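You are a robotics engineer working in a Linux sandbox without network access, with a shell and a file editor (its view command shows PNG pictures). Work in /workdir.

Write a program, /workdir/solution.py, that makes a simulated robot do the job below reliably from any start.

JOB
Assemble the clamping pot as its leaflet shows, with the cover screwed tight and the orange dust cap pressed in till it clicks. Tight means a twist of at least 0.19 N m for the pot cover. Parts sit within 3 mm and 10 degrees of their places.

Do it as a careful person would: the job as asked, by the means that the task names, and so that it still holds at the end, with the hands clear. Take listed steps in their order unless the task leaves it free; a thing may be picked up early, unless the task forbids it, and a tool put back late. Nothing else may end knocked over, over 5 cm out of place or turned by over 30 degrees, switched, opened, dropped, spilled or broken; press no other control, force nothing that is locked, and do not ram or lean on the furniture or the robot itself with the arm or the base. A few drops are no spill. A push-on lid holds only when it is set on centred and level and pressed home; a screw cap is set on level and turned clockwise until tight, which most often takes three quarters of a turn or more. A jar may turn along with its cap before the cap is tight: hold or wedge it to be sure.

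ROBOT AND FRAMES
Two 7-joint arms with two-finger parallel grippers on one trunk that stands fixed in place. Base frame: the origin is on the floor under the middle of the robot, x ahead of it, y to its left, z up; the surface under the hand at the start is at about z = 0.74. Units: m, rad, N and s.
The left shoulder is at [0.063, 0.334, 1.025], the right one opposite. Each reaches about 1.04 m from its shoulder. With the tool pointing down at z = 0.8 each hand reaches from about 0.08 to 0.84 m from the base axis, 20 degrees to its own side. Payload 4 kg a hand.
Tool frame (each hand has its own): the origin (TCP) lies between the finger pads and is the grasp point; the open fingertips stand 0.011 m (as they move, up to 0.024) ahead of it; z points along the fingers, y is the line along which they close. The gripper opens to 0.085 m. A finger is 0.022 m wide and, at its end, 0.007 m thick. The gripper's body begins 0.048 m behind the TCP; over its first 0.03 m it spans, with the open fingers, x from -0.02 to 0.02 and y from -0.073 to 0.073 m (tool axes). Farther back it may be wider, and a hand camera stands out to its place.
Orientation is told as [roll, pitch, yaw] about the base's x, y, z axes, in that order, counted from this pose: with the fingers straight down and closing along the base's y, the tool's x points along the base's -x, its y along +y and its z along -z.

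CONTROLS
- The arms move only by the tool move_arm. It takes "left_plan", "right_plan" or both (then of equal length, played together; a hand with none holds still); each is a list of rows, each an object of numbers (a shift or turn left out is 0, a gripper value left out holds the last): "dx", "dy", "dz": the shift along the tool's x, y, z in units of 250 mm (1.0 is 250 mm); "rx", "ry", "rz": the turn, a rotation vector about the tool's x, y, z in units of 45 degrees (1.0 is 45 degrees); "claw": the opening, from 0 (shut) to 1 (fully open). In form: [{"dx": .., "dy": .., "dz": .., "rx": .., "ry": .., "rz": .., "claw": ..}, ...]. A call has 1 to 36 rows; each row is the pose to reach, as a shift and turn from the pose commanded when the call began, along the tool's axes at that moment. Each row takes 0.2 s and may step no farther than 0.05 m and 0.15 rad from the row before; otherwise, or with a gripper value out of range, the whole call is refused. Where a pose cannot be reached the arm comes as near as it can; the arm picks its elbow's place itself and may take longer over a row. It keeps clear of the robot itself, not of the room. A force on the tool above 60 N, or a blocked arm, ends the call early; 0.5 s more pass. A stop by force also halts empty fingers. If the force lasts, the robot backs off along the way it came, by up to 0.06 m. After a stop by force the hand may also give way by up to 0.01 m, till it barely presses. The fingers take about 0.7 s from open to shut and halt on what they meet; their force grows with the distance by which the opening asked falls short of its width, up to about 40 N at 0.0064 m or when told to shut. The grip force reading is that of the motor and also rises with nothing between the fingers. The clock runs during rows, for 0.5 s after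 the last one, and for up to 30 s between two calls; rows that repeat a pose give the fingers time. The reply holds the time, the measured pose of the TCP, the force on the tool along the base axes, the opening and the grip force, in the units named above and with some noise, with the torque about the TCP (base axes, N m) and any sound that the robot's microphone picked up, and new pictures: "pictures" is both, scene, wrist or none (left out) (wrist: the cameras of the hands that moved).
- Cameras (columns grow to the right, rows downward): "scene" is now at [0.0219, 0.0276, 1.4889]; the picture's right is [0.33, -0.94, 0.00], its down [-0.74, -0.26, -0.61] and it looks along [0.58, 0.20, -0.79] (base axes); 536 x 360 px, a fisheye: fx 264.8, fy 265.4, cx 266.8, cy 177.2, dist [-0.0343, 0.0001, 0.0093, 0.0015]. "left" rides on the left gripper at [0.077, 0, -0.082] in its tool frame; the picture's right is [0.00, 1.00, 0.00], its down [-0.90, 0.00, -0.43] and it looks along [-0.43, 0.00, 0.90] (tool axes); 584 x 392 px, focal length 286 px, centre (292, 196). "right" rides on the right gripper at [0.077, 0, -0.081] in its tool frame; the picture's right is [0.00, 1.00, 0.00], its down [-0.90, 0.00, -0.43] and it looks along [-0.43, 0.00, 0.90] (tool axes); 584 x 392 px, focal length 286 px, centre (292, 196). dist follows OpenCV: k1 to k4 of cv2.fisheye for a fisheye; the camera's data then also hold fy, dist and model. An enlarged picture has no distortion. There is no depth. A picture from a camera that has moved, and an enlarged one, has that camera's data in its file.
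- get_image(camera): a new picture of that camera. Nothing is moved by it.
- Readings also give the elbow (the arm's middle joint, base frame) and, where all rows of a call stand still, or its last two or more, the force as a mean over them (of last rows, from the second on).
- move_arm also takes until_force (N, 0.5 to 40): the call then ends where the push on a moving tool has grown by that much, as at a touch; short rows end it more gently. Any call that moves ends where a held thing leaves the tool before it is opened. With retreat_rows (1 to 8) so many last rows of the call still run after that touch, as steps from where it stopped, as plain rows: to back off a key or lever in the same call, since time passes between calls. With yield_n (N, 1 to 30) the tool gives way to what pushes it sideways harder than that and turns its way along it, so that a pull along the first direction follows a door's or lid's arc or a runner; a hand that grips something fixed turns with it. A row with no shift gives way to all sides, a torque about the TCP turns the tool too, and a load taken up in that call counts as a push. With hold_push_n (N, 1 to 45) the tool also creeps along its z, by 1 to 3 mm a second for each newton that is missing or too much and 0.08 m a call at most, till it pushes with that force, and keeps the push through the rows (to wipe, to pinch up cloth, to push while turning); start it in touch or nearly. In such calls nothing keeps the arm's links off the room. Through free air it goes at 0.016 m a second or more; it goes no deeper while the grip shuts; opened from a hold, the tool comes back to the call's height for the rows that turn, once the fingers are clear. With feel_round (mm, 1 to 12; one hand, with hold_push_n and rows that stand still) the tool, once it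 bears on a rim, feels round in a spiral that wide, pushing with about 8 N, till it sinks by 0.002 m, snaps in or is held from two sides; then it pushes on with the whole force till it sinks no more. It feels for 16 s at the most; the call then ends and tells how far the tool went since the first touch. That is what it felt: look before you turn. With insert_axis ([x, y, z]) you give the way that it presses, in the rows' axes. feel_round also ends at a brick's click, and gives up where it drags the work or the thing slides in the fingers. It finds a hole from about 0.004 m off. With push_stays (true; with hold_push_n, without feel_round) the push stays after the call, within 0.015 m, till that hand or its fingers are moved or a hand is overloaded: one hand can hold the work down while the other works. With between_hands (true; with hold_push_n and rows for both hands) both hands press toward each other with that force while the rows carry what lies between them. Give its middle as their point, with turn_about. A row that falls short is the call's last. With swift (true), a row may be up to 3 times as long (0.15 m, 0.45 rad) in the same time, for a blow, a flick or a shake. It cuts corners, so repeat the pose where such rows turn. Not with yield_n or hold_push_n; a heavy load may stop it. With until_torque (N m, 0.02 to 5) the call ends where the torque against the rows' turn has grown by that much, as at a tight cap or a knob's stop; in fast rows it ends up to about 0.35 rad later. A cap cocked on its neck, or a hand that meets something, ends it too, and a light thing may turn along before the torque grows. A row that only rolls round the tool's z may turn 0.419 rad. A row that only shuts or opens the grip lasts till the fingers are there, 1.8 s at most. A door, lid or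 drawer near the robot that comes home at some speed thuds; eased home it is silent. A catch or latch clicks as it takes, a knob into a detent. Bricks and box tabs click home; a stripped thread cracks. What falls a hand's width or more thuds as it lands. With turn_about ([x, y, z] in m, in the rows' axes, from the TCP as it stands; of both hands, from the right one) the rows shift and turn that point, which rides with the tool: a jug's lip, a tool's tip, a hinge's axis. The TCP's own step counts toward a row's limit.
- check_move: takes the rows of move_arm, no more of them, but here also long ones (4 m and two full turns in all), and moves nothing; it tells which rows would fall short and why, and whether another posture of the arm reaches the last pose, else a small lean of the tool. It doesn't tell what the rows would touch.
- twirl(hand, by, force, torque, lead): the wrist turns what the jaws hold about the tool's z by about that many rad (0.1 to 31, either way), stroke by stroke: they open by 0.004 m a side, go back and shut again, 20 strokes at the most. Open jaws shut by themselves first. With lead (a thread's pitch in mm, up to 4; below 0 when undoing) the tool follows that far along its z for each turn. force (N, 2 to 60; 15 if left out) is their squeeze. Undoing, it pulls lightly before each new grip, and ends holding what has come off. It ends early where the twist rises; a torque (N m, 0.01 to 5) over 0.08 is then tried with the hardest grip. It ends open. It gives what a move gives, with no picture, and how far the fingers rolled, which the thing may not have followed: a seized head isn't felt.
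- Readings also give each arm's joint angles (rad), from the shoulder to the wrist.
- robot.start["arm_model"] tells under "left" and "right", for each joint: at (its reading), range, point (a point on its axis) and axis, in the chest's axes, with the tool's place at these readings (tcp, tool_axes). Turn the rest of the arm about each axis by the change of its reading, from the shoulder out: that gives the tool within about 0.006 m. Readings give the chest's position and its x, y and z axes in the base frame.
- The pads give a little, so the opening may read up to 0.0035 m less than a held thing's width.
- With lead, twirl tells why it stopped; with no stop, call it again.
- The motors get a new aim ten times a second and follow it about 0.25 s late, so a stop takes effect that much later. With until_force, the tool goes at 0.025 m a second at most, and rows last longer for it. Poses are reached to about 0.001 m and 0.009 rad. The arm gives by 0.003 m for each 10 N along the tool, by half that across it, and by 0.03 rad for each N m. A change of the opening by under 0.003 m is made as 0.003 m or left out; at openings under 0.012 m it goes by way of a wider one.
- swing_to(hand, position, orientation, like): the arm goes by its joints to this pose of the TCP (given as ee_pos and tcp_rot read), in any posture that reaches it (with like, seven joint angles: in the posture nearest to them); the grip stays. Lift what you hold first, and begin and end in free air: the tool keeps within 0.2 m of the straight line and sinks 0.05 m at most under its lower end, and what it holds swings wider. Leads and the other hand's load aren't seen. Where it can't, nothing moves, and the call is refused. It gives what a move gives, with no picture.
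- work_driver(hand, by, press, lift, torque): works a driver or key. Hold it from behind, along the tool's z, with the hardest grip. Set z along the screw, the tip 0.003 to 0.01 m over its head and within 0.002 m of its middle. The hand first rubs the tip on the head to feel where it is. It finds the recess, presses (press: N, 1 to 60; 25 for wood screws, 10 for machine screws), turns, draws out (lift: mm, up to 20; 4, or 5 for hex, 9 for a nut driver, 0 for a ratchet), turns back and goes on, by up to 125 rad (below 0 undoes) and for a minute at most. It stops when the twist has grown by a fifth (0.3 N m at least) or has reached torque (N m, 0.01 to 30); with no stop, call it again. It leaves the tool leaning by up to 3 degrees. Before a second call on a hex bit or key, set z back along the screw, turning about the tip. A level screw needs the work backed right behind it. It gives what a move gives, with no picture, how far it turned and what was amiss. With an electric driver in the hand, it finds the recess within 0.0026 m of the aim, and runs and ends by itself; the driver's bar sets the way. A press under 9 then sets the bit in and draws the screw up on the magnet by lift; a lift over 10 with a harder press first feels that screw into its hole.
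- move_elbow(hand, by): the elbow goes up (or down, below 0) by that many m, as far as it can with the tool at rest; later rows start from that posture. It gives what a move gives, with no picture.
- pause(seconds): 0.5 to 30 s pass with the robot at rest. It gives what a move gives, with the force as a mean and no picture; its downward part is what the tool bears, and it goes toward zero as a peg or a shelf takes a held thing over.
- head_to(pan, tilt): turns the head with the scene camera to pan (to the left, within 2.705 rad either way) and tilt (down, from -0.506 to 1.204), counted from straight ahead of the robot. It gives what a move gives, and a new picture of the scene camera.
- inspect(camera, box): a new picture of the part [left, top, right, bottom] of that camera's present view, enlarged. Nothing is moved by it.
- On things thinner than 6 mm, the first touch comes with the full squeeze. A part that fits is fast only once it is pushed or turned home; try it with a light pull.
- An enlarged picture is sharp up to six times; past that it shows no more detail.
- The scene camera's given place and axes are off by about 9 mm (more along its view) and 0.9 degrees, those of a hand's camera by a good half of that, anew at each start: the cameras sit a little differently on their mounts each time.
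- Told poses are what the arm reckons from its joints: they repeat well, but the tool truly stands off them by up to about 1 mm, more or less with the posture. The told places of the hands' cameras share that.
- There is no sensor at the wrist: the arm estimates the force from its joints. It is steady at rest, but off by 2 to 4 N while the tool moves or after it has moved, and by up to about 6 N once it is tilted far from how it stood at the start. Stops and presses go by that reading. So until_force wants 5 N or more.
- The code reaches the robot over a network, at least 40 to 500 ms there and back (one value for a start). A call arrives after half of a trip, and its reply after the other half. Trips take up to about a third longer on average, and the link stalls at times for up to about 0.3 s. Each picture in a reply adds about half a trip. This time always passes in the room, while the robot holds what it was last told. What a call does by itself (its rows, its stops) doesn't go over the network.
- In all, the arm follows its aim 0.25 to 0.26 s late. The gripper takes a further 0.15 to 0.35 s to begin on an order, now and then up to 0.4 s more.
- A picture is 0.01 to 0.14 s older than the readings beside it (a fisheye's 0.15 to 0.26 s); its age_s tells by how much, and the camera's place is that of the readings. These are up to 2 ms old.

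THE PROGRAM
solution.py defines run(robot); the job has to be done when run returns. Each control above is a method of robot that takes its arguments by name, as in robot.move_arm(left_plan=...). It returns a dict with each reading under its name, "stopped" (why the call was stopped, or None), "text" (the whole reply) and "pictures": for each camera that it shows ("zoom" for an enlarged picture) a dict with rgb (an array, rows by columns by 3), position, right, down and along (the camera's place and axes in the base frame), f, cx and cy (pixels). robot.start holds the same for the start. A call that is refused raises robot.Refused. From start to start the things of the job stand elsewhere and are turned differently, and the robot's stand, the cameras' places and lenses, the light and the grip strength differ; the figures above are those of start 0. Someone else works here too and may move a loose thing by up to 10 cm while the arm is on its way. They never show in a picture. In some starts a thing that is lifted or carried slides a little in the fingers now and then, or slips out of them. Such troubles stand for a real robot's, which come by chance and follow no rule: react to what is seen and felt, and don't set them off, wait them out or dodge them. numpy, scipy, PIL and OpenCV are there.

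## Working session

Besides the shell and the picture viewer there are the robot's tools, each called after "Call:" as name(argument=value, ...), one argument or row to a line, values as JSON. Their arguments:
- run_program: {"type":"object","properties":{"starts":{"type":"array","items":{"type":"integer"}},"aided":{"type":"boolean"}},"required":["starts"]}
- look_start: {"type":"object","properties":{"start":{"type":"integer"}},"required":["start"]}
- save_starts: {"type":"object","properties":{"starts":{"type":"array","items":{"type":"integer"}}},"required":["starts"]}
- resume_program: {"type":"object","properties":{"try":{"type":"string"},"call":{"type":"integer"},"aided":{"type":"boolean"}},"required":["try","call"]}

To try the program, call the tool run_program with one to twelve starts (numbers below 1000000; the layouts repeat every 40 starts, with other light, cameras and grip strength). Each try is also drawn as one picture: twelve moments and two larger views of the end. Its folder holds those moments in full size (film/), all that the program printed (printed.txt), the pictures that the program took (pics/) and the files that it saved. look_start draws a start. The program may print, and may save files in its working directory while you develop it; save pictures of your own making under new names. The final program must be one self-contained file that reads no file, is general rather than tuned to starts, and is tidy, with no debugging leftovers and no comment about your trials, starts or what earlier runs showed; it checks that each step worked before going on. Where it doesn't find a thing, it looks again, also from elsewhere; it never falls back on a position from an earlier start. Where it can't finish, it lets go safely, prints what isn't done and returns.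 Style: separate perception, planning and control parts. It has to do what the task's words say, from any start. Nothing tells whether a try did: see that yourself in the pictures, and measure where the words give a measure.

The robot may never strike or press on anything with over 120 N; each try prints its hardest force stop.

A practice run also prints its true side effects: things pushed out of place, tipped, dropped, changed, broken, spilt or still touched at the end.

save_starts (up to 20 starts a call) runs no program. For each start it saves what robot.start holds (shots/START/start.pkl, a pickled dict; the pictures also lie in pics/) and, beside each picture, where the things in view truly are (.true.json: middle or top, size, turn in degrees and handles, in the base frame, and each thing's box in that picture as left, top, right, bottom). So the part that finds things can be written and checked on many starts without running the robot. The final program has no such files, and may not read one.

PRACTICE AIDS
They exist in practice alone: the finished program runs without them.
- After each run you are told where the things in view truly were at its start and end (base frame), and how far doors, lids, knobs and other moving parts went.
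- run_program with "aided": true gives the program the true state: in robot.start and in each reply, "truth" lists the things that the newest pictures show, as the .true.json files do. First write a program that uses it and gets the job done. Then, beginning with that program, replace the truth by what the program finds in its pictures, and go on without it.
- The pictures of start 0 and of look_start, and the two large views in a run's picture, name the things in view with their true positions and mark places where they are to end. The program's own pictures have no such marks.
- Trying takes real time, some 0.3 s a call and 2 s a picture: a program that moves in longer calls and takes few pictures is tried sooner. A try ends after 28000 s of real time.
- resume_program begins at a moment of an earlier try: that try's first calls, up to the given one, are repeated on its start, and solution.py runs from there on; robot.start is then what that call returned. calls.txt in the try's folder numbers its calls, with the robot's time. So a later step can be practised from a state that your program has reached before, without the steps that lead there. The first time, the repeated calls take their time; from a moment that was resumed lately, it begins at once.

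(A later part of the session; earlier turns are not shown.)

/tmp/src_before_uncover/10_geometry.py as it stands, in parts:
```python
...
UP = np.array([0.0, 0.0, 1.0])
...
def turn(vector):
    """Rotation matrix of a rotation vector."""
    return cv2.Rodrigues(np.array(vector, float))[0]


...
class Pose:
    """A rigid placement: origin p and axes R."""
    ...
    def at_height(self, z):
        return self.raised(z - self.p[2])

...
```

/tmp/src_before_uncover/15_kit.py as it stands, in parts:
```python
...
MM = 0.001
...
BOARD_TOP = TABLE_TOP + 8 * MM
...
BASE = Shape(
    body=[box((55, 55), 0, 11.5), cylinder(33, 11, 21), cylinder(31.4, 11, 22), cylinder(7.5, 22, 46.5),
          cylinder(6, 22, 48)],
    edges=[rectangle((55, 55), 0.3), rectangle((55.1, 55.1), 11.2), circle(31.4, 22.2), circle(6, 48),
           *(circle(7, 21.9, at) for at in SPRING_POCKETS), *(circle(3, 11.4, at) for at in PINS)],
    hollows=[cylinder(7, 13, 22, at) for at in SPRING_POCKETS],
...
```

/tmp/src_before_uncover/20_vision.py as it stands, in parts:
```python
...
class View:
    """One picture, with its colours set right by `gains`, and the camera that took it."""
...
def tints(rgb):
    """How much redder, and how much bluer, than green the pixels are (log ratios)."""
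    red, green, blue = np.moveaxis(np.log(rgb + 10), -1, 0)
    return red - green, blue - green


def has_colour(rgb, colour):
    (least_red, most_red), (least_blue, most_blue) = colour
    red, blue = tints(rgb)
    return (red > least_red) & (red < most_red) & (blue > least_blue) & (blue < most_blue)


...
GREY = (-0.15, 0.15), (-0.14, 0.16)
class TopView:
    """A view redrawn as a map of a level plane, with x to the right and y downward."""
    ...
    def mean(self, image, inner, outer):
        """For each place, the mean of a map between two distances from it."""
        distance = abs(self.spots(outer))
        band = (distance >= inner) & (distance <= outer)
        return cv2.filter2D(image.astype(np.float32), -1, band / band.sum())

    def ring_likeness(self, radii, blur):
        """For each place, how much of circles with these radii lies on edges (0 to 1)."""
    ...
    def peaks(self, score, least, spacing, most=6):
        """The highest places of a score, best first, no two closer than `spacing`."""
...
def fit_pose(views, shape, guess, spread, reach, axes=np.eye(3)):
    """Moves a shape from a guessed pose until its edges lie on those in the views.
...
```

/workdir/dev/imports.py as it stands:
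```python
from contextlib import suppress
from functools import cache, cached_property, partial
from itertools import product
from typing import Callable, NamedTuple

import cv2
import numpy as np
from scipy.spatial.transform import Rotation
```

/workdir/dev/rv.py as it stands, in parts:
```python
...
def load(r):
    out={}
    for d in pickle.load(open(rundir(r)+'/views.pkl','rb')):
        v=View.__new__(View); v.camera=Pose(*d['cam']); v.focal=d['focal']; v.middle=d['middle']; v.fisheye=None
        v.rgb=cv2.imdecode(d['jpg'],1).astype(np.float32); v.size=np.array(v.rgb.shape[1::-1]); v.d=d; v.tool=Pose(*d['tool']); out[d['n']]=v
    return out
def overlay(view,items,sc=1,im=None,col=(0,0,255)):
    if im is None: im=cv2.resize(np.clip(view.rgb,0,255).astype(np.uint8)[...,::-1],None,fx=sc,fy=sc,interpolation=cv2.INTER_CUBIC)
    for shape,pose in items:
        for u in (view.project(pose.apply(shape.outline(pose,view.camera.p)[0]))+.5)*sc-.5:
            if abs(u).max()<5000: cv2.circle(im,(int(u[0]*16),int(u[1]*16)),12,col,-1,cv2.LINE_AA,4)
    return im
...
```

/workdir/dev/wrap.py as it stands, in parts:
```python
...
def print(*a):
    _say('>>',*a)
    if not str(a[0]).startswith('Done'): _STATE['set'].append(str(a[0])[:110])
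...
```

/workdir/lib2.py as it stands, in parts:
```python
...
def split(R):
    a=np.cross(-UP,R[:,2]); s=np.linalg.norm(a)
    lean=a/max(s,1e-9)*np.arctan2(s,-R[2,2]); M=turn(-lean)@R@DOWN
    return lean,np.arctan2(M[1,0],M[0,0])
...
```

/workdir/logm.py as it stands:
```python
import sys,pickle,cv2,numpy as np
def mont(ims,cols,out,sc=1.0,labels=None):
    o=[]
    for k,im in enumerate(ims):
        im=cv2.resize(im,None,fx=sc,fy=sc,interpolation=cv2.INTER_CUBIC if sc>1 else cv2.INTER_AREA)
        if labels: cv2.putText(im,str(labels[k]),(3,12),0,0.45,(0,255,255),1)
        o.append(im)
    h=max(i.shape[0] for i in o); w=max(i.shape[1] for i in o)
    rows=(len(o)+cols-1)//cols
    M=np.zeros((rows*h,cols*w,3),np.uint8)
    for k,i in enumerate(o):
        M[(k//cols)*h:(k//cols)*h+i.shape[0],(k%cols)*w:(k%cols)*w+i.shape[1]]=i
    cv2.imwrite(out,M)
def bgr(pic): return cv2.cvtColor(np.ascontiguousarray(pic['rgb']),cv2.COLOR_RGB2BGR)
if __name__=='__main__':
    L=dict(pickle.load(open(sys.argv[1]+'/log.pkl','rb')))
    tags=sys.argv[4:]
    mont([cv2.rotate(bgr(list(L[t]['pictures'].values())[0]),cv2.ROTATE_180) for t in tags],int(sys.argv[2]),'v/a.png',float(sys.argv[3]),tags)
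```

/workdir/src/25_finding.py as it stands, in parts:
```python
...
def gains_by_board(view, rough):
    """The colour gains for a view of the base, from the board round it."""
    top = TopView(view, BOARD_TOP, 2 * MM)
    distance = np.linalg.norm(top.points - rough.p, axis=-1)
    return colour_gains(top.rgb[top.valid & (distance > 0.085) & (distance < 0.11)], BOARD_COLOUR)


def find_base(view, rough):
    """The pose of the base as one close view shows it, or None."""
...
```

View /workdir/v/a.png

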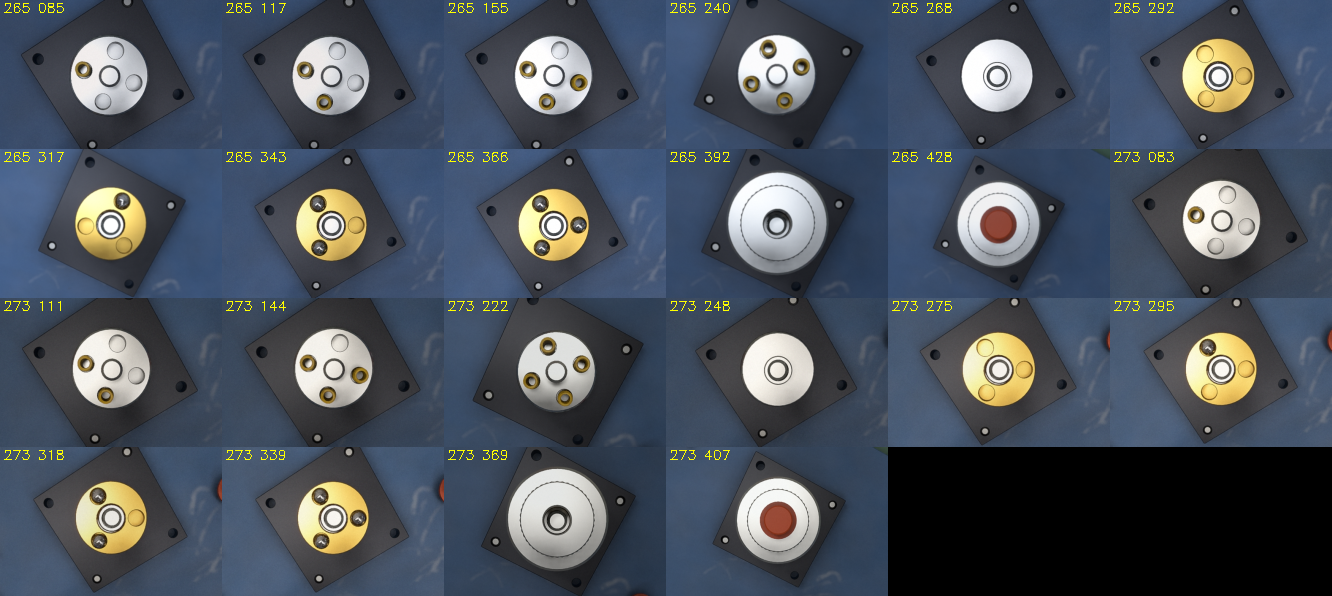

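Call:
run_program(
  starts=[277,278,279,280,281,282,283,284,285,286,287,288],
)

```text
start 277: the program ran to its end; ended at 692 s after 323 calls; force stops 0; side effects: none; picture: runs/072_start277/film.png
truly, at the start (base frame, m): die spring middle [0.622, -0.043, 0.759], turned -71.0 degrees; die spring middle [0.462, -0.058, 0.759], turned -61.0 degrees; die spring middle [0.533, -0.047, 0.759], turned 63.0 degrees; die spring middle [0.579, -0.013, 0.759], turned -75.0 degrees; pot piston middle [0.514, 0.155, 0.756], turned 26.0 degrees; ball cage middle [0.472, 0.04, 0.753], turned -122.0 degrees; steel ball middle [0.531, 0.224, 0.746], turned -67.0 degrees; steel ball middle [0.631, 0.146, 0.766], turned 126.0 degrees; steel ball middle [0.695, 0.132, 0.754], turned -177.0 degrees; pot cover middle [0.584, -0.255, 0.783], turned -40.0 degrees; dust cap middle [0.646, -0.4, 0.759], turned 103.0 degrees; clamping pot base middle [0.6, -0.13, 0.772], turned -90.0 degrees; pot kit board middle [0.57, -0.13, 0.75], turned -90.0 degrees; sliding jaw middle [0.66, 0.378, 0.751], turned 92.0 degrees; clamping knob middle [0.747, 0.358, 0.758], turned -90.0 degrees; fixed jaw middle [0.66, 0.442, 0.751], turned 92.0 degrees
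truly, at the end (base frame, m): die spring middle [0.615, -0.115, 0.772], turned -62.0 degrees; die spring middle [0.614, -0.145, 0.772], turned -131.0 degrees; die spring middle [0.586, -0.115, 0.772], turned -7.0 degrees; die spring middle [0.585, -0.144, 0.772], turned -56.0 degrees; pot piston middle [0.6, -0.13, 0.791], turned 16.0 degrees; ball cage middle [0.6, -0.131, 0.799], turned -90.0 degrees; steel ball middle [0.59, -0.113, 0.804], turned -38.0 degrees; steel ball middle [0.59, -0.148, 0.804], turned 109.0 degrees; steel ball middle [0.621, -0.131, 0.804], turned 167.0 degrees; pot cover middle [0.6, -0.13, 0.795], turned -40.0 degrees; dust cap middle [0.6, -0.13, 0.834], turned 113.0 degrees; fixed jaw middle [0.66, 0.442, 0.751], turned 92.0 degrees
Done: find the base on its board.
Done: put the four springs into the base.
Done: put the piston on the post.
Done: put the cage on the piston.
Done: put the three balls into the cage.
Done: screw the cover tight.
Done: press the dust cap in.

start 278: the program ran to its end; ended at 770 s after 340 calls; force stops 0; side effects: none; picture: runs/072_start278/film.png
truly, at the start (base frame, m): die spring middle [0.607, 0.242, 0.759], turned 33.0 degrees; die spring middle [0.655, 0.118, 0.759], turned -2.0 degrees; die spring middle [0.572, 0.206, 0.759], turned 7.0 degrees; die spring middle [0.509, 0.13, 0.759], turned 26.0 degrees; pot piston middle [0.643, 0.042, 0.756], turned 96.0 degrees; ball cage middle [0.456, 0.046, 0.753], turned 57.0 degrees; steel ball middle [0.548, 0.019, 0.754], turned 84.0 degrees; steel ball middle [0.633, 0.203, 0.754], turned -93.0 degrees; steel ball middle [0.621, 0.16, 0.754], turned 139.0 degrees; pot cover middle [0.584, -0.367, 0.783], turned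 2.0 degrees; dust cap middle [0.543, -0.257, 0.759], turned -91.0 degrees; clamping pot base middle [0.55, -0.08, 0.772], turned -90.0 degrees; pot kit board middle [0.52, -0.08, 0.75], turned -90.0 degrees; sliding jaw middle [0.61, 0.428, 0.751], turned 92.0 degrees; leaflet middle [0.82, -0.295, 0.873], turned -80.0 degrees; clamping knob middle [0.697, 0.408, 0.758], turned -90.0 degrees
truly, at the end (base frame, m): die spring middle [0.565, -0.096, 0.772], turned 3.0 degrees; die spring middle [0.535, -0.065, 0.772], turned -25.0 degrees; die spring middle [0.535, -0.095, 0.772], turned 69.0 degrees; die spring middle [0.566, -0.065, 0.772], turned 86.0 degrees; pot piston middle [0.55, -0.08, 0.791], turned 94.0 degrees; ball cage middle [0.551, -0.081, 0.799], turned 30.0 degrees; steel ball middle [0.571, -0.081, 0.804], turned 83.0 degrees; steel ball middle [0.54, -0.098, 0.804], turned -109.0 degrees; steel ball middle [0.54, -0.064, 0.804], turned 121.0 degrees; pot cover middle [0.55, -0.08, 0.795], turned 2.0 degrees; dust cap middle [0.55, -0.08, 0.834], turned -91.0 degrees; fixed jaw middle [0.61, 0.492, 0.751], turned 92.0 degrees; sliding jaw middle [0.61, 0.428, 0.751], turned 92.0 degrees
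Done: find the base on its board.
Setback: the part slipped out of the fingers
Done: put the four springs into the base.
Done: put the piston on the post.
Done: put the cage on the piston.
Done: put the three balls into the cage.
Done: screw the cover tight.
Done: press the dust cap in.

start 279: the program ran to its end; ended at 766 s after 375 calls; force stops 0; side effects: none; picture: runs/072_start279/film.png
truly, at the start (base frame, m): die spring middle [0.572, 0.224, 0.751], turned -154.0 degrees; die spring middle [0.596, -0.05, 0.759], turned -118.0 degrees; die spring middle [0.612, 0.23, 0.751], turned -47.0 degrees; die spring middle [0.578, 0.179, 0.759], turned -175.0 degrees; pot piston middle [0.742, 0.217, 0.755], turned -62.0 degrees; ball cage middle [0.525, -0.011, 0.753], turned 134.0 degrees; steel ball middle [0.551, 0.124, 0.754], turned -59.0 degrees; steel ball middle [0.704, 0.05, 0.766], turned -50.0 degrees; steel ball middle [0.727, -0.024, 0.754], turned -22.0 degrees; pot cover middle [0.572, -0.389, 0.783], turned -163.0 degrees; dust cap middle [0.691, -0.355, 0.759], turned 130.0 degrees; sliding jaw middle [0.71, 0.378, 0.751], turned 92.0 degrees; fixed jaw middle [0.71, 0.442, 0.751], turned 92.0 degrees; clamping knob middle [0.797, 0.358, 0.758], turned -90.0 degrees; aluminium billet middle [0.801, 0.44, 0.757], turned 2.0 degrees; pot kit board middle [0.62, -0.13, 0.75], turned -90.0 degrees
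truly, at the end (base frame, m): die spring middle [0.635, -0.145, 0.772], turned -164.0 degrees; die spring middle [0.664, -0.145, 0.772], turned 21.0 degrees; die spring middle [0.635, -0.115, 0.772], turned 151.0 degrees; pot piston middle [0.65, -0.13, 0.791], turned -90.0 degrees; ball cage middle [0.65, -0.13, 0.799], turned 150.0 degrees; steel ball middle [0.64, -0.148, 0.804], turned -58.0 degrees; steel ball middle [0.64, -0.112, 0.804], turned -140.0 degrees; steel ball middle [0.671, -0.13, 0.804], turned -22.0 degrees; pot cover middle [0.65, -0.13, 0.795], turned -149.0 degrees; dust cap middle [0.65, -0.13, 0.835], turned 130.0 degrees
Done: find the base on its board.
Setback: the part slipped out of the fingers
Done: put the four springs into the base.
Setback: the part slipped out of the fingers
Done: put the piston on the post.
Setback: the part slipped out of the fingers
Done: put the cage on the piston.
Done: put the three balls into the cage.
Done: screw the cover tight.
Done: press the dust cap in.

start 280: the program ran to its end; ended at 652 s after 319 calls; force stops 0; side effects: none; picture: runs/072_start280/film.png
truly, at the start (base frame, m): die spring middle [0.501, 0.261, 0.759], turned -99.0 degrees; die spring middle [0.666, 0.214, 0.759], turned -38.0 degrees; die spring middle [0.74, 0.195, 0.759], turned -88.0 degrees; die spring middle [0.723, 0.244, 0.759], turned -19.0 degrees; pot piston middle [0.58, 0.169, 0.756], turned 136.0 degrees; ball cage middle [0.736, 0.13, 0.753], turned 54.0 degrees; steel ball middle [0.672, 0.334, 0.754], turned -143.0 degrees; steel ball middle [0.792, 0.302, 0.746], turned 29.0 degrees; steel ball middle [0.547, 0.278, 0.754], turned 48.0 degrees; pot cover middle [0.633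, -0.203, 0.783], turned -130.0 degrees; dust cap middle [0.518, -0.163, 0.759], turned 125.0 degrees; clamping pot base middle [0.65, 0.02, 0.772], turned -90.0 degrees; pot kit board middle [0.62, 0.02, 0.75], turned -90.0 degrees; leaflet middle [0.937, -0.121, 0.873], turned -78.0 degrees; sliding jaw middle [0.71, 0.528, 0.751], turned 92.0 degrees
truly, at the end (base frame, m): die spring middle [0.665, 0.005, 0.772], turned -130.0 degrees; die spring middle [0.635, 0.034, 0.772], turned -68.0 degrees; die spring middle [0.636, 0.005, 0.772], turned -128.0 degrees; pot piston middle [0.65, 0.02, 0.791], turned 135.0 degrees; ball cage middle [0.651, 0.019, 0.799], turned 29.0 degrees; steel ball middle [0.64, 0.002, 0.804], turned -141.0 degrees; steel ball middle [0.671, 0.019, 0.804], turned 21.0 degrees; steel ball middle [0.64, 0.037, 0.804], turned 103.0 degrees; pot cover middle [0.65, 0.02, 0.795], turned -131.0 degrees; dust cap middle [0.65, 0.02, 0.835], turned 125.0 degrees
Done: find the base on its board.
Done: put the four springs into the base.
Done: put the piston on the post.
Done: put the cage on the piston.
Done: put the three balls into the cage.
Done: screw the cover tight.
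Done: press the dust cap in.

start 281: the program ran to its end; ended at 697 s after 330 calls; force stops 0; side effects: none; picture: runs/072_start281/film.png
truly, at the start (base frame, m): die spring middle [0.722, 0.129, 0.759], turned 50.0 degrees; die spring middle [0.639, 0.112, 0.759], turned 59.0 degrees; die spring middle [0.725, 0.076, 0.759], turned -101.0 degrees; die spring middle [0.642, 0.166, 0.751], turned 20.0 degrees; pot piston middle [0.742, 0.007, 0.756], turned 71.0 degrees; ball cage middle [0.597, -0.07, 0.753], turned 96.0 degrees; steel ball middle [0.654, -0.054, 0.754], turned 168.0 degrees; steel ball middle [0.521, -0.031, 0.754], turned -51.0 degrees; steel ball middle [0.73, -0.094, 0.754], turned 103.0 degrees; pot cover middle [0.481, -0.351, 0.783], turned 53.0 degrees; dust cap middle [0.597, -0.308, 0.761], turned 47.0 degrees; clamping pot base middle [0.65, -0.18, 0.772], turned -90.0 degrees; pot kit board middle [0.62, -0.18, 0.75], turned -90.0 degrees
truly, at the end (base frame, m): die spring middle [0.636, -0.194, 0.772], turned 59.0 degrees; die spring middle [0.636, -0.165, 0.772], turned 64.0 degrees; die spring middle [0.665, -0.165, 0.772], turned -62.0 degrees; die spring middle [0.665, -0.195, 0.772], turned -69.0 degrees; pot piston middle [0.651, -0.18, 0.791], turned 71.0 degrees; ball cage middle [0.651, -0.18, 0.799], turned 30.0 degrees; steel ball middle [0.641, -0.163, 0.804], turned 151.0 degrees; steel ball middle [0.641, -0.198, 0.804], turned -52.0 degrees; pot cover middle [0.65, -0.18, 0.795], turned 54.0 degrees; dust cap middle [0.65, -0.18, 0.834], turned 56.0 degrees
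Done: find the base on its board.
Done: put the four springs into the base.
Done: put the piston on the post.
Done: put the cage on the piston.
Done: put the three balls into the cage.
Done: screw the cover tight.
Done: press the dust cap in.

start 282: the program ran to its end; ended at 813 s after 369 calls; force stops 0; side effects: none; picture: runs/072_start282/film.png
truly, at the start (base frame, m): die spring middle [0.554, 0.154, 0.759], turned -91.0 degrees; die spring middle [0.727, 0.029, 0.759], turned 148.0 degrees; die spring middle [0.618, 0.047, 0.759], turned 123.0 degrees; die spring middle [0.614, 0.169, 0.751], turned -81.0 degrees; pot piston middle [0.501, -0.047, 0.756], turned 159.0 degrees; ball cage middle [0.701, 0.177, 0.75], turned -90.0 degrees; steel ball middle [0.697, -0.082, 0.754], turned -31.0 degrees; steel ball middle [0.763, 0.063, 0.754], turned -84.0 degrees; steel ball middle [0.721, 0.102, 0.754], turned -31.0 degrees; pot cover middle [0.726, -0.438, 0.783], turned 161.0 degrees; dust cap middle [0.554, -0.282, 0.759], turned -17.0 degrees; clamping pot base middle [0.65, -0.18, 0.772], turned -90.0 degrees; pot kit board middle [0.62, -0.18, 0.75], turned -90.0 degrees
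truly, at the end (base frame, m): die spring middle [0.635, -0.195, 0.772], turned -81.0 degrees; die spring middle [0.665, -0.165, 0.772], turned 177.0 degrees; die spring middle [0.636, -0.165, 0.772], turned 83.0 degrees; die spring middle [0.665, -0.195, 0.772], turned -161.0 degrees; pot piston middle [0.65, -0.18, 0.791], turned 158.0 degrees; ball cage middle [0.65, -0.18, 0.799], turned -91.0 degrees; steel ball middle [0.64, -0.163, 0.804], turned -91.0 degrees; pot cover middle [0.65, -0.18, 0.795], turned 161.0 degrees; dust cap middle [0.65, -0.18, 0.835], turned -17.0 degrees
Done: find the base on its board.
Done: put the four springs into the base.
Done: put the piston on the post.
Done: put the cage on the piston.
Done: put the three balls into the cage.
Done: screw the cover tight.
Done: press the dust cap in.

start 283: the program ran to its end; ended at 833 s after 412 calls; force stops 0; side effects: none; picture: runs/072_start283/film.png
truly, at the start (base frame, m): die spring middle [0.615, 0.218, 0.751], turned -34.0 degrees; die spring middle [0.695, 0.074, 0.759], turned -116.0 degrees; die spring middle [0.558, -0.045, 0.759], turned 50.0 degrees; die spring middle [0.681, -0.052, 0.759], turned 170.0 degrees; pot piston middle [0.528, 0.145, 0.756], turned 103.0 degrees; ball cage middle [0.711, 0.208, 0.752], turned 109.0 degrees; steel ball middle [0.582, 0.181, 0.754], turned -174.0 degrees; steel ball middle [0.477, -0.024, 0.754], turned 120.0 degrees; steel ball middle [0.683, -0.018, 0.754], turned -61.0 degrees; pot cover middle [0.644, -0.407, 0.783], turned -11.0 degrees; dust cap middle [0.562, -0.381, 0.759], turned 123.0 degrees; clamping pot base middle [0.6, -0.13, 0.772], turned -90.0 degrees; pot kit board middle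 [0.57, -0.13, 0.75], turned -90.0 degrees; sliding jaw middle [0.66, 0.378, 0.751], turned 92.0 degrees; clamping knob middle [0.747, 0.358, 0.758], turned -90.0 degrees; fixed jaw middle [0.66, 0.442, 0.751], turned 92.0 degrees
truly, at the end (base frame, m): die spring middle [0.586, -0.145, 0.772], turned -3.0 degrees; die spring middle [0.585, -0.115, 0.772], turned -137.0 degrees; die spring middle [0.615, -0.145, 0.772], turned -130.0 degrees; die spring middle [0.616, -0.115, 0.772], turned -170.0 degrees; pot piston middle [0.6, -0.13, 0.791], turned 102.0 degrees; ball cage middle [0.601, -0.131, 0.799], turned 30.0 degrees; steel ball middle [0.621, -0.13, 0.804], turned -179.0 degrees; steel ball middle [0.591, -0.148, 0.804], turned 119.0 degrees; steel ball middle [0.59, -0.113, 0.804], turned -60.0 degrees; pot cover middle [0.6, -0.13, 0.795], turned -1.0 degrees; dust cap middle [0.6, -0.13, 0.834], turned 133.0 degrees; fixed jaw middle [0.66, 0.442, 0.751], turned 92.0 degrees
Done: find the base on its board.
Setback: the spring doesn't look as it did from above
Setback: the spring is no longer where it was
Done: put the four springs into the base.
Setback: the part slipped out of the fingers
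Done: put the piston on the post.
Done: put the cage on the piston.
Done: put the three balls into the cage.
Done: screw the cover tight.
Done: press the dust cap in.

start 284: the program ran to its end; ended at 697 s after 348 calls; force stops 0; side effects: none; picture: runs/072_start284/film.png
truly, at the start (base frame, m): die spring middle [0.401, 0.256, 0.759], turned 64.0 degrees; die spring middle [0.539, 0.332, 0.751], turned 67.0 degrees; die spring middle [0.654, 0.058, 0.759], turned -125.0 degrees; die spring middle [0.481, 0.162, 0.759], turned 93.0 degrees; pot piston middle [0.458, 0.27, 0.756], turned 16.0 degrees; ball cage middle [0.607, 0.323, 0.751], turned 149.0 degrees; steel ball middle [0.49, 0.118, 0.754], turned -174.0 degrees; steel ball middle [0.484, 0.134, 0.754], turned -83.0 degrees; steel ball middle [0.587, 0.214, 0.766], turned -3.0 degrees; pot cover middle [0.392, -0.202, 0.783], turned 80.0 degrees; dust cap middle [0.602, -0.284, 0.759], turned 15.0 degrees; clamping pot base middle [0.55, -0.03, 0.772], turned -90.0 degrees; pot kit board middle [0.52, -0.03, 0.75], turned -90.0 degrees; sliding jaw middle [0.61, 0.478, 0.751], turned 92.0 degrees; clamping knob middle [0.697, 0.458, 0.758], turned -90.0 degrees; fixed jaw middle [0.61, 0.542, 0.751], turned 92.0 degrees
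truly, at the end (base frame, m): die spring middle [0.535, -0.045, 0.772], turned 114.0 degrees; die spring middle [0.565, -0.045, 0.772], turned 28.0 degrees; die spring middle [0.565, -0.015, 0.772], turned -66.0 degrees; die spring middle [0.536, -0.015, 0.772], turned 67.0 degrees; pot piston middle [0.55, -0.03, 0.791], turned 16.0 degrees; ball cage middle [0.55, -0.03, 0.799], turned 26.0 degrees; steel ball middle [0.541, -0.011, 0.804], turned -175.0 degrees; steel ball middle [0.538, -0.046, 0.804], turned -97.0 degrees; steel ball middle [0.57, -0.031, 0.804], turned -4.0 degrees; pot cover middle [0.55, -0.03, 0.795], turned 81.0 degrees; dust cap middle [0.55, -0.03, 0.834], turned 15.0 degrees; fixed jaw middle [0.61, 0.542, 0.751], turned 92.0 degrees; sliding jaw middle [0.61, 0.478, 0.751], turned 92.0 degrees
Done: find the base on its board.
Setback: the spring doesn't look as it did from above
Done: put the four springs into the base.
Done: put the piston on the post.
Done: put the cage on the piston.
Done: put the three balls into the cage.
Setback: the part slipped out of the fingers
Done: screw the cover tight.
Done: press the dust cap in.

start 285: the program ran to its end; ended at 578 s after 246 calls; force stops 0; side effects: none; picture: runs/072_start285/film.png
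truly, at the start (base frame, m): die spring middle [0.71, 0.141, 0.759], turned -52.0 degrees; die spring middle [0.605, 0.046, 0.759], turned -162.0 degrees; die spring middle [0.453, 0.234, 0.759], turned -136.0 degrees; die spring middle [0.681, 0.228, 0.759], turned -12.0 degrees; pot piston middle [0.518, 0.242, 0.756], turned 111.0 degrees; ball cage middle [0.492, 0.093, 0.753], turned 120.0 degrees; steel ball middle [0.666, 0.284, 0.754], turned -82.0 degrees; steel ball middle [0.644, 0.116, 0.758], turned -12.0 degrees; steel ball middle [0.592, 0.096, 0.754], turned -111.0 degrees; pot cover middle [0.619, -0.309, 0.783], turned 115.0 degrees; dust cap middle [0.548, -0.189, 0.761], turned -108.0 degrees; clamping pot base middle [0.6, -0.03, 0.772], turned -90.0 degrees; pot kit board middle [0.57, -0.03, 0.75], turned -90.0 degrees; leaflet middle [0.868, -0.147, 0.873], turned -91.0 degrees; sliding jaw middle [0.66, 0.478, 0.751], turned 92.0 degrees
truly, at the end (base frame, m): die spring middle [0.585, -0.016, 0.772], turned -71.0 degrees; die spring middle [0.615, -0.015, 0.772], turned -122.0 degrees; die spring middle [0.615, -0.046, 0.772], turned -177.0 degrees; die spring middle [0.585, -0.045, 0.772], turned 34.0 degrees; pot piston middle [0.6, -0.03, 0.791], turned 110.0 degrees; ball cage middle [0.6, -0.03, 0.799], turned 150.0 degrees; steel ball middle [0.59, -0.013, 0.804], turned -143.0 degrees; steel ball middle [0.644, 0.116, 0.758], turned -12.0 degrees; steel ball middle [0.62, -0.03, 0.804], turned -100.0 degrees; pot cover middle [0.619, -0.309, 0.783], turned 115.0 degrees; dust cap middle [0.548, -0.189, 0.761], turned -108.0 degrees; fixed jaw middle [0.66, 0.542, 0.751], turned 92.0 degrees; sliding jaw middle [0.66, 0.478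, 0.751], turned 92.0 degrees
Done: find the base on its board.
Setback: the spring doesn't look as it did from above
Done: put the four springs into the base.
Done: put the piston on the post.
Done: put the cage on the piston.
Setback: there is no way to take the ball
Setback: there is no way to take the ball
Setback: there is no way to take the ball
Setback: there is no way to take the ball
Setback: there is no way to take the ball
Setback: there is no way to take the ball
Setback: there is no way to take the ball
Setback: there is no way to take the ball
Not done: put the three balls into the cage; screw the cover tight; press the dust cap in (there is no way to take the ball).

start 286: the program ran to its end; ended at 726 s after 349 calls; force stops 0; side effects: none; picture: runs/072_start286/film.png
truly, at the start (base frame, m): die spring middle [0.62, 0.104, 0.759], turned 151.0 degrees; die spring middle [0.669, 0.298, 0.759], turned -115.0 degrees; die spring middle [0.68, 0.117, 0.759], turned 126.0 degrees; die spring middle [0.611, 0.235, 0.759], turned -104.0 degrees; pot piston middle [0.513, 0.18, 0.756], turned -32.0 degrees; ball cage middle [0.659, 0.374, 0.751], turned 75.0 degrees; steel ball middle [0.782, 0.319, 0.746], turned 87.0 degrees; steel ball middle [0.564, 0.106, 0.754], turned -145.0 degrees; steel ball middle [0.503, 0.252, 0.754], turned -54.0 degrees; pot cover middle [0.455, -0.107, 0.781], turned 59.0 degrees; dust cap middle [0.613, -0.255, 0.759], turned 18.0 degrees; clamping pot base middle [0.65, 0.02, 0.772], turned -90.0 degrees; pot kit board middle [0.62, 0.02, 0.75], turned -90.0 degrees; leaflet middle [0.918, -0.112, 0.873], turned -85.0 degrees; sliding jaw middle [0.71, 0.528, 0.751], turned 92.0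 degrees
truly, at the end (base frame, m): die spring middle [0.665, 0.035, 0.772], turned -152.0 degrees; die spring middle [0.666, 0.005, 0.772], turned -166.0 degrees; die spring middle [0.635, 0.034, 0.772], turned 105.0 degrees; die spring middle [0.635, 0.004, 0.772], turned -44.0 degrees; pot piston middle [0.651, 0.02, 0.791], turned -30.0 degrees; ball cage middle [0.651, 0.019, 0.799], turned 30.0 degrees; steel ball middle [0.671, 0.019, 0.804], turned 73.0 degrees; steel ball middle [0.641, 0.037, 0.804], turned -144.0 degrees; steel ball middle [0.64, 0.002, 0.804], turned -48.0 degrees; pot cover middle [0.65, 0.02, 0.795], turned 59.0 degrees; dust cap middle [0.65, 0.02, 0.835], turned 18.0 degrees
Done: find the base on its board.
Done: put the four springs into the base.
Setback: the part slipped out of the fingers
Done: put the piston on the post.
Done: put the cage on the piston.
Done: put the three balls into the cage.
Setback: the cover is no longer where it was
Done: screw the cover tight.
Done: press the dust cap in.

start 287: the program ran to its end; ended at 792 s after 386 calls; force stops 0; side effects: none; picture: runs/072_start287/film.png
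truly, at the start (base frame, m): die spring middle [0.736, 0.136, 0.759], turned 29.0 degrees; die spring middle [0.828, 0.118, 0.751], turned -136.0 degrees; die spring middle [0.65, 0.119, 0.759], turned 170.0 degrees; die spring middle [0.553, -0.057, 0.759], turned 27.0 degrees; pot piston middle [0.559, 0.083, 0.756], turned 47.0 degrees; ball cage middle [0.61, -0.035, 0.753], turned -70.0 degrees; steel ball middle [0.606, -0.055, 0.758], turned 112.0 degrees; steel ball middle [0.707, -0.086, 0.754], turned -23.0 degrees; pot cover middle [0.785, -0.415, 0.783], turned 33.0 degrees; dust cap middle [0.694, -0.363, 0.759], turned 134.0 degrees; pot kit board middle [0.67, -0.18, 0.75], turned -90.0 degrees; clamping pot base middle [0.7, -0.18, 0.772], turned -90.0 degrees; sliding jaw middle [0.76, 0.328, 0.751], turned 92.0 degrees; fixed jaw middle [0.76, 0.392, 0.751], turned 92.0 degrees
truly, at the end (base frame, m): die spring middle [0.685, -0.195, 0.772], turned 51.0 degrees; die spring middle [0.715, -0.196, 0.772], turned -156.0 degrees; die spring middle [0.685, -0.164, 0.772], turned 92.0 degrees; die spring middle [0.716, -0.165, 0.772], turned 36.0 degrees; pot piston middle [0.7, -0.18, 0.791], turned 46.0 degrees; ball cage middle [0.7, -0.18, 0.799], turned -90.0 degrees; steel ball middle [0.69, -0.198, 0.804], turned 107.0 degrees; steel ball middle [0.691, -0.163, 0.804], turned -22.0 degrees; pot cover middle [0.7, -0.18, 0.795], turned 43.0 degrees; dust cap middle [0.7, -0.18, 0.835], turned 134.0 degrees
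Setback: the base is not seen clearly
Setback: the base is not seen clearly
Done: find the base on its board.
Done: put the four springs into the base.
Setback: the piston doesn't look as it did from above
Setback: the piston is no longer where it was
Done: put the piston on the post.
Done: put the cage on the piston.
Done: put the three balls into the cage.
Done: screw the cover tight.
Done: press the dust cap in.

start 288: the program ran to its end; ended at 633 s after 311 calls; force stops 0; side effects: none; picture: runs/072_start288/film.png
truly, at the start (base frame, m): die spring middle [0.492, 0.249, 0.759], turned -71.0 degrees; die spring middle [0.479, 0.21, 0.759], turned -180.0 degrees; die spring middle [0.687, 0.224, 0.759], turned -37.0 degrees; die spring middle [0.611, 0.036, 0.759], turned 9.0 degrees; pot piston middle [0.588, 0.255, 0.756], turned -19.0 degrees; ball cage middle [0.723, 0.086, 0.752], turned 91.0 degrees; steel ball middle [0.707, 0.144, 0.754], turned 133.0 degrees; steel ball middle [0.461, 0.158, 0.754], turned 122.0 degrees; steel ball middle [0.475, 0.119, 0.754], turned 31.0 degrees; pot cover middle [0.461, -0.308, 0.783], turned -109.0 degrees; dust cap middle [0.682, -0.275, 0.759], turned 60.0 degrees; sliding jaw middle [0.66, 0.428, 0.751], turned 92.0 degrees; clamping pot base middle [0.6, -0.08, 0.772], turned -90.0 degrees; pot kit board middle [0.57, -0.08, 0.75], turned -90.0 degrees; fixed jaw middle [0.66, 0.492, 0.751], turned 92.0 degrees; clamping knob middle [0.747, 0.408, 0.758], turned -90.0 degrees
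truly, at the end (base frame, m): die spring middle [0.615, -0.096, 0.772], turned -102.0 degrees; die spring middle [0.585, -0.065, 0.772], turned 159.0 degrees; die spring middle [0.586, -0.095, 0.772], turned 22.0 degrees; pot piston middle [0.6, -0.08, 0.791], turned -19.0 degrees; ball cage middle [0.601, -0.08, 0.799], turned 29.0 degrees; steel ball middle [0.621, -0.08, 0.804], turned 132.0 degrees; steel ball middle [0.59, -0.097, 0.804], turned 122.0 degrees; steel ball middle [0.591, -0.062, 0.804], turned 29.0 degrees; pot cover middle [0.6, -0.08, 0.795], turned -110.0 degrees; dust cap middle [0.6, -0.08, 0.834], turned 60.0 degrees; fixed jaw middle [0.66, 0.492, 0.751], turned 92.0 degrees; sliding jaw middle [0.66, 0.428, 0.751], turned 92.0 degrees
Done: find the base on its board.
Done: put the four springs into the base.
Done: put the piston on the post.
Done: put the cage on the piston.
Done: put the three balls into the cage.
Done: screw the cover tight.
Done: press the dust cap in.
```

```bash
cd /workdir && cat > dev/chk.py <<'E'
"""python dev/chk.py RUN start:x:y ... : the last look at the springs and at the balls"""
import sys,glob,json,cv2,numpy as np
sys.path.insert(0,'/workdir')
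from logm import mont
ims=[];lab=[]
for a in sys.argv[2:]:
    s,x,y=a.split(':'); base=np.array([float(x),float(y),.79]); sp=[];ba=[]
    for f in sorted(glob.glob('/workdir/runs/%03d_start%s/pics/*_zoom.json'%(int(sys.argv[1]),s))):
        d=json.load(open(f)); v=base-np.array(d['position'])
        if np.hypot(*v[:2])<.012 and int(f[-13:-10])>60:
            if abs(-v[2]-.193)<.0035: sp.append(f)
            if abs(-v[2]-.220)<.0035: ba.append(f)
    for f in sp[-1:]+ba[-1:]: ims.append(cv2.imread(f[:-4]+'png')); lab.append(f'{s} '+f[-13:-10])
mont(ims,6,'/workdir/v/a.png',.38,lab)
E
python dev/chk.py 72 279:.65:-.13 280:.65:.02 281:.65:-.18 282:.65:-.18 287:.7:-.18 288:.6:-.08; cp v/a.png v/b.png
python - <<'E'
import glob,cv2
from logm import mont
fs=sorted(glob.glob('runs/072_start287/pics/*.png'))[:34]
mont([cv2.imread(f) for f in fs],7,'v/a.png',.33,[f.split('/')[-1] for f in fs])
E
```

```text
(no output)
```

View /workdir/v/b.png

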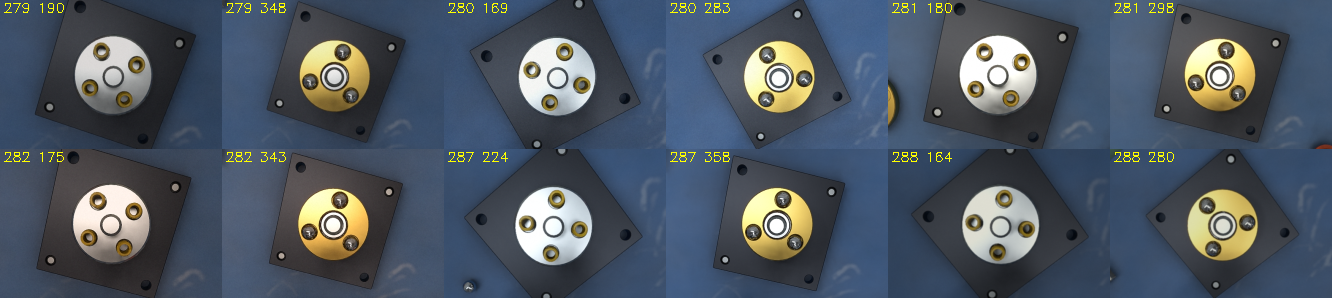

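View /workdir/v/a.png

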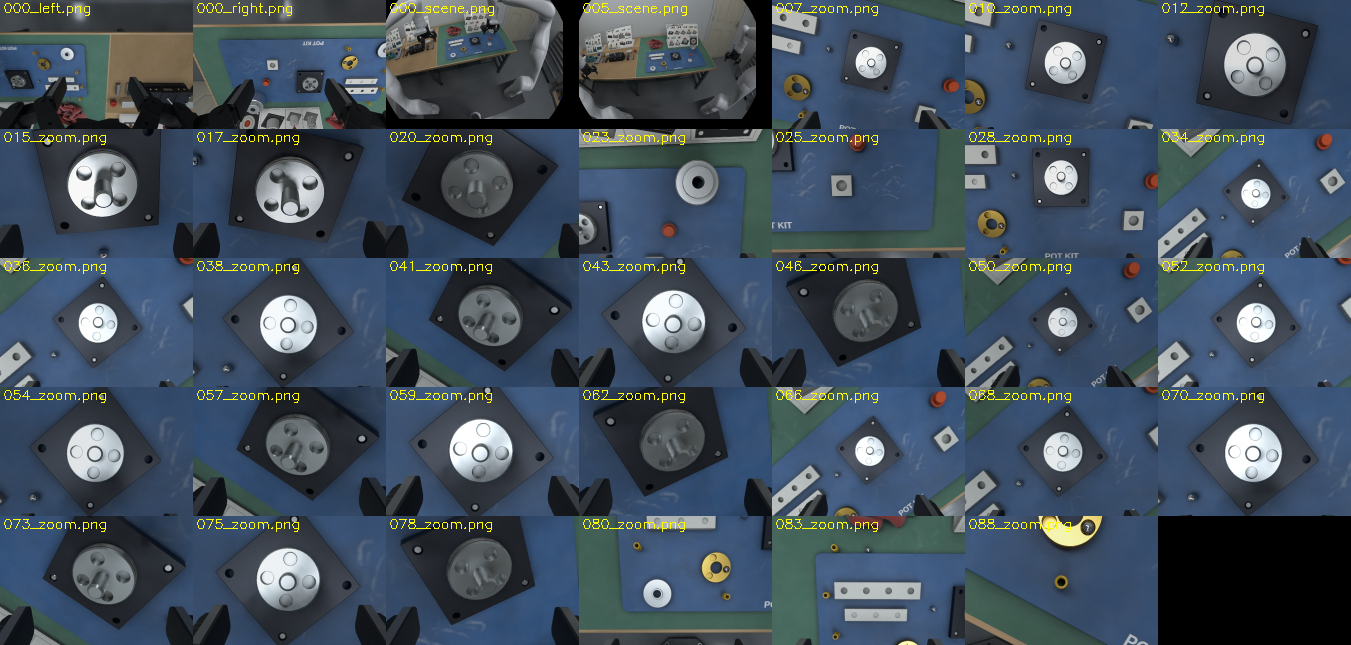

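```bash
cd /workdir && cat > dev/t_base.py <<'E'
import sys,json,glob; sys.path.insert(0,'/workdir/dev')
from rv import *
def pic(f):
    d=json.load(open(f[:-3]+'json')); d['rgb']=cv2.imread(f)[...,::-1]; return d
R='runs/072_start287/pics/%03d_zoom.png'; rough=Pose([.7,-.18,BOARD_TOP])
g=np.ones(3)
for first,ns in [(7,(10,12,15,17,20)),(34,(36,38,41,43,46)),(50,(52,54,57,59,62)),(66,(68,70,73,75,78))]:
    if first==34: g=np.ones(3)
    g=g*gains_by_board(View(pic(R%first),g),rough); print('gains',g.round(2))
    for n in ns:
        v=View(pic(R%n),g); top=TopView(v,BOARD_TOP+22*MM,MM)
        ring=top.ring_likeness([32*MM],1.2*MM); grey=top.mean(has_colour(top.rgb,GREY),35*MM,50*MM)
        k=np.unravel_index((ring*(np.linalg.norm(top.points[...,:2]-rough.p[:2],axis=-1)<.02)).argmax(),ring.shape)
        d=np.linalg.norm(top.points-top.points[k],axis=-1); px=top.rgb[(d>.035)&(d<.05)]
        p,q=fit_pose([v],BASE,Pose(top.points[k]).at_height(BOARD_TOP),[5*MM,5*MM,.01,.015,.015,.05],4*MM)
        print(n,'ring %.2f grey %.2f'%(ring[k],grey[k]),'rgb',np.median(px,0).round(),'tints',np.median(tints(px),1).round(2),'q %.2f'%q,find_base(v,rough) is not None)
E
python dev/t_base.py; python -c "
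import cv2;a=cv2.imread('runs/072_start280/pics/169_zoom.png');cv2.imwrite('v/b.png',a)"
```

```text
gains [1.04 1.   0.97]
10 ring 0.99 grey 1.00 rgb [52. 53. 59.] tints [-0.02  0.08] q 1.00 True
12 ring 0.98 grey 1.00 rgb [41. 42. 47.] tints [-0.02  0.08] q 0.99 True
15 ring 0.98 grey 0.99 rgb [49. 50. 55.] tints [-0.02  0.08] q 0.98 True
17 ring 0.97 grey 0.99 rgb [41. 42. 47.] tints [-0.02  0.08] q 0.99 True
20 ring 0.93 grey 0.99 rgb [28. 29. 32.] tints [-0.02  0.08] q 0.89 True
gains [1.06 1.   0.97]
36 ring 0.98 grey 1.00 rgb [69. 71. 79.] tints [-0.03  0.09] q 0.99 True
38 ring 0.95 grey 0.98 rgb [57. 59. 66.] tints [-0.03  0.09] q 1.00 True
41 ring 0.86 grey 0.89 rgb [33. 34. 38.] tints [-0.03  0.09] q 0.50 True
43 ring 0.92 grey 0.97 rgb [59. 61. 67.] tints [-0.03  0.09] q 1.00 True
46 ring 0.88 grey 0.92 rgb [31. 33. 37.] tints [-0.03  0.09] q 0.49 True
gains [1.07 1.   0.96]
52 ring 0.98 grey 1.00 rgb [72. 73. 81.] tints [-0.02  0.08] q 1.00 True
54 ring 0.95 grey 0.98 rgb [51. 52. 58.] tints [-0.02  0.08] q 1.00 True
57 ring 0.86 grey 0.89 rgb [33. 35. 38.] tints [-0.03  0.08] q 0.46 True
59 ring 0.92 grey 0.97 rgb [64. 65. 72.] tints [-0.02  0.08] q 1.00 True
62 ring 0.87 grey 0.92 rgb [31. 32. 36.] tints [-0.03  0.09] q 0.42 True
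gains [1.05 1.   0.97]
68 ring 0.98 grey 1.00 rgb [59. 61. 68.] tints [-0.03  0.09] q 1.00 True
70 ring 0.96 grey 0.98 rgb [60. 63. 69.] tints [-0.03  0.09] q 0.99 True
73 ring 0.87 grey 0.91 rgb [36. 37. 42.] tints [-0.03  0.09] q 0.43 True
75 ring 0.92 grey 0.97 rgb [56. 58. 64.] tints [-0.03  0.09] q 1.00 True
78 ring 0.88 grey 0.92 rgb [33. 34. 38.] tints [-0.03  0.09] q 0.48 True
```

View /workdir/v/b.png

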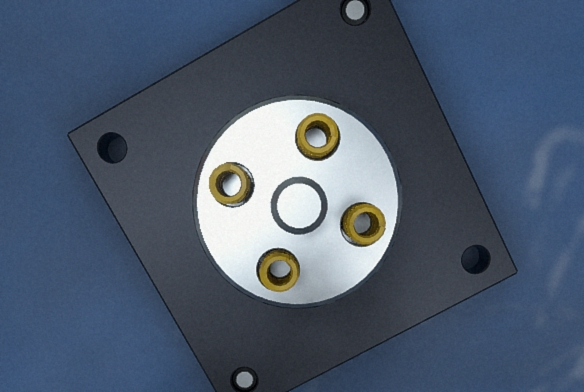

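```bash
cd /workdir && cat > dev/t_base2.py <<'E'
import sys,json,glob; sys.path.insert(0,'/workdir/dev')
from rv import *
def pic(f):
    d=json.load(open(f[:-3]+'json')); d['rgb']=cv2.imread(f)[...,::-1]; return d
R='runs/072_start287/pics/%03d_zoom.png'; rough=Pose([.7,-.18,BOARD_TOP])
g=np.array([1.06,1,.97]); ims=[]
for n in (38,41,46,57,62,73,78):
    v=View(pic(R%n),g); top=TopView(v,BOARD_TOP+22*MM,MM)
    score = top.ring_likeness([32 * MM], 1.2 * MM) * top.mean(has_colour(top.rgb, GREY), 35 * MM, 50 * MM)
    pt=top.peaks(score,.25,.03,most=2)[0]; out=[]
    for yaw in (0,.02,-.02):
        p0=Pose(pt,turn(UP*yaw)).at_height(BOARD_TOP)
        p,q=fit_pose([v],BASE,p0,[5*MM,5*MM,.01,.015,.015,.05],4*MM)
        p2,q2=fit_pose([v],BASE,p,[5*MM,5*MM,.01,.015,.015,.05],4*MM)
        p3,q3=fit_pose([v],BASE,p0,[10*MM,10*MM,.01,.03,.03,.05],4*MM)
        out.append('%.2f %.2f %.2f'%(q,q2,q3))
    print(n,out,np.round((p3.p-rough.p)*1000,1),np.round(Rotation.from_matrix(p3.R).as_rotvec(),3))
    if n in(41,46,62,73): ims.append(overlay(v,[(BASE,p)],1.1))
mont(ims,2,'v/a.png')
E
python dev/t_base2.py
```

```text
38 ['1.00 1.00 1.00', '1.00 1.00 1.00', '1.00 1.00 1.00'] [  1.1  -4.5 -13.4] [-0.002  0.004  0.001]
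41 ['0.41 0.98 0.41', '0.40 0.97 0.39', '0.37 0.97 0.37'] [-5.3 -3.7 -3.6] [-0.011  0.018 -0.026]
46 ['0.48 0.57 0.47', '0.44 0.54 0.42', '0.50 0.57 0.46'] [ 3.8  2.  -4.5] [ 0.011  0.02  -0.022]
57 ['0.40 0.97 0.50', '0.39 0.97 0.43', '0.34 0.93 0.36'] [-6.2 -3.7 -2.4] [-0.024  0.017 -0.042]
62 ['0.42 0.54 0.42', '0.43 0.51 0.45', '0.35 0.51 0.43'] [ 3.5  3.5 -3. ] [ 0.009  0.024 -0.024]
73 ['0.43 0.97 0.44', '0.43 0.97 0.44', '0.41 0.97 0.46'] [-3.  -2.9 -6.4] [-0.007  0.019 -0.018]
78 ['0.48 0.60 0.50', '0.47 0.64 0.47', '0.48 0.59 0.53'] [ 4.   1.1 -5.5] [ 0.013  0.017 -0.021]
```

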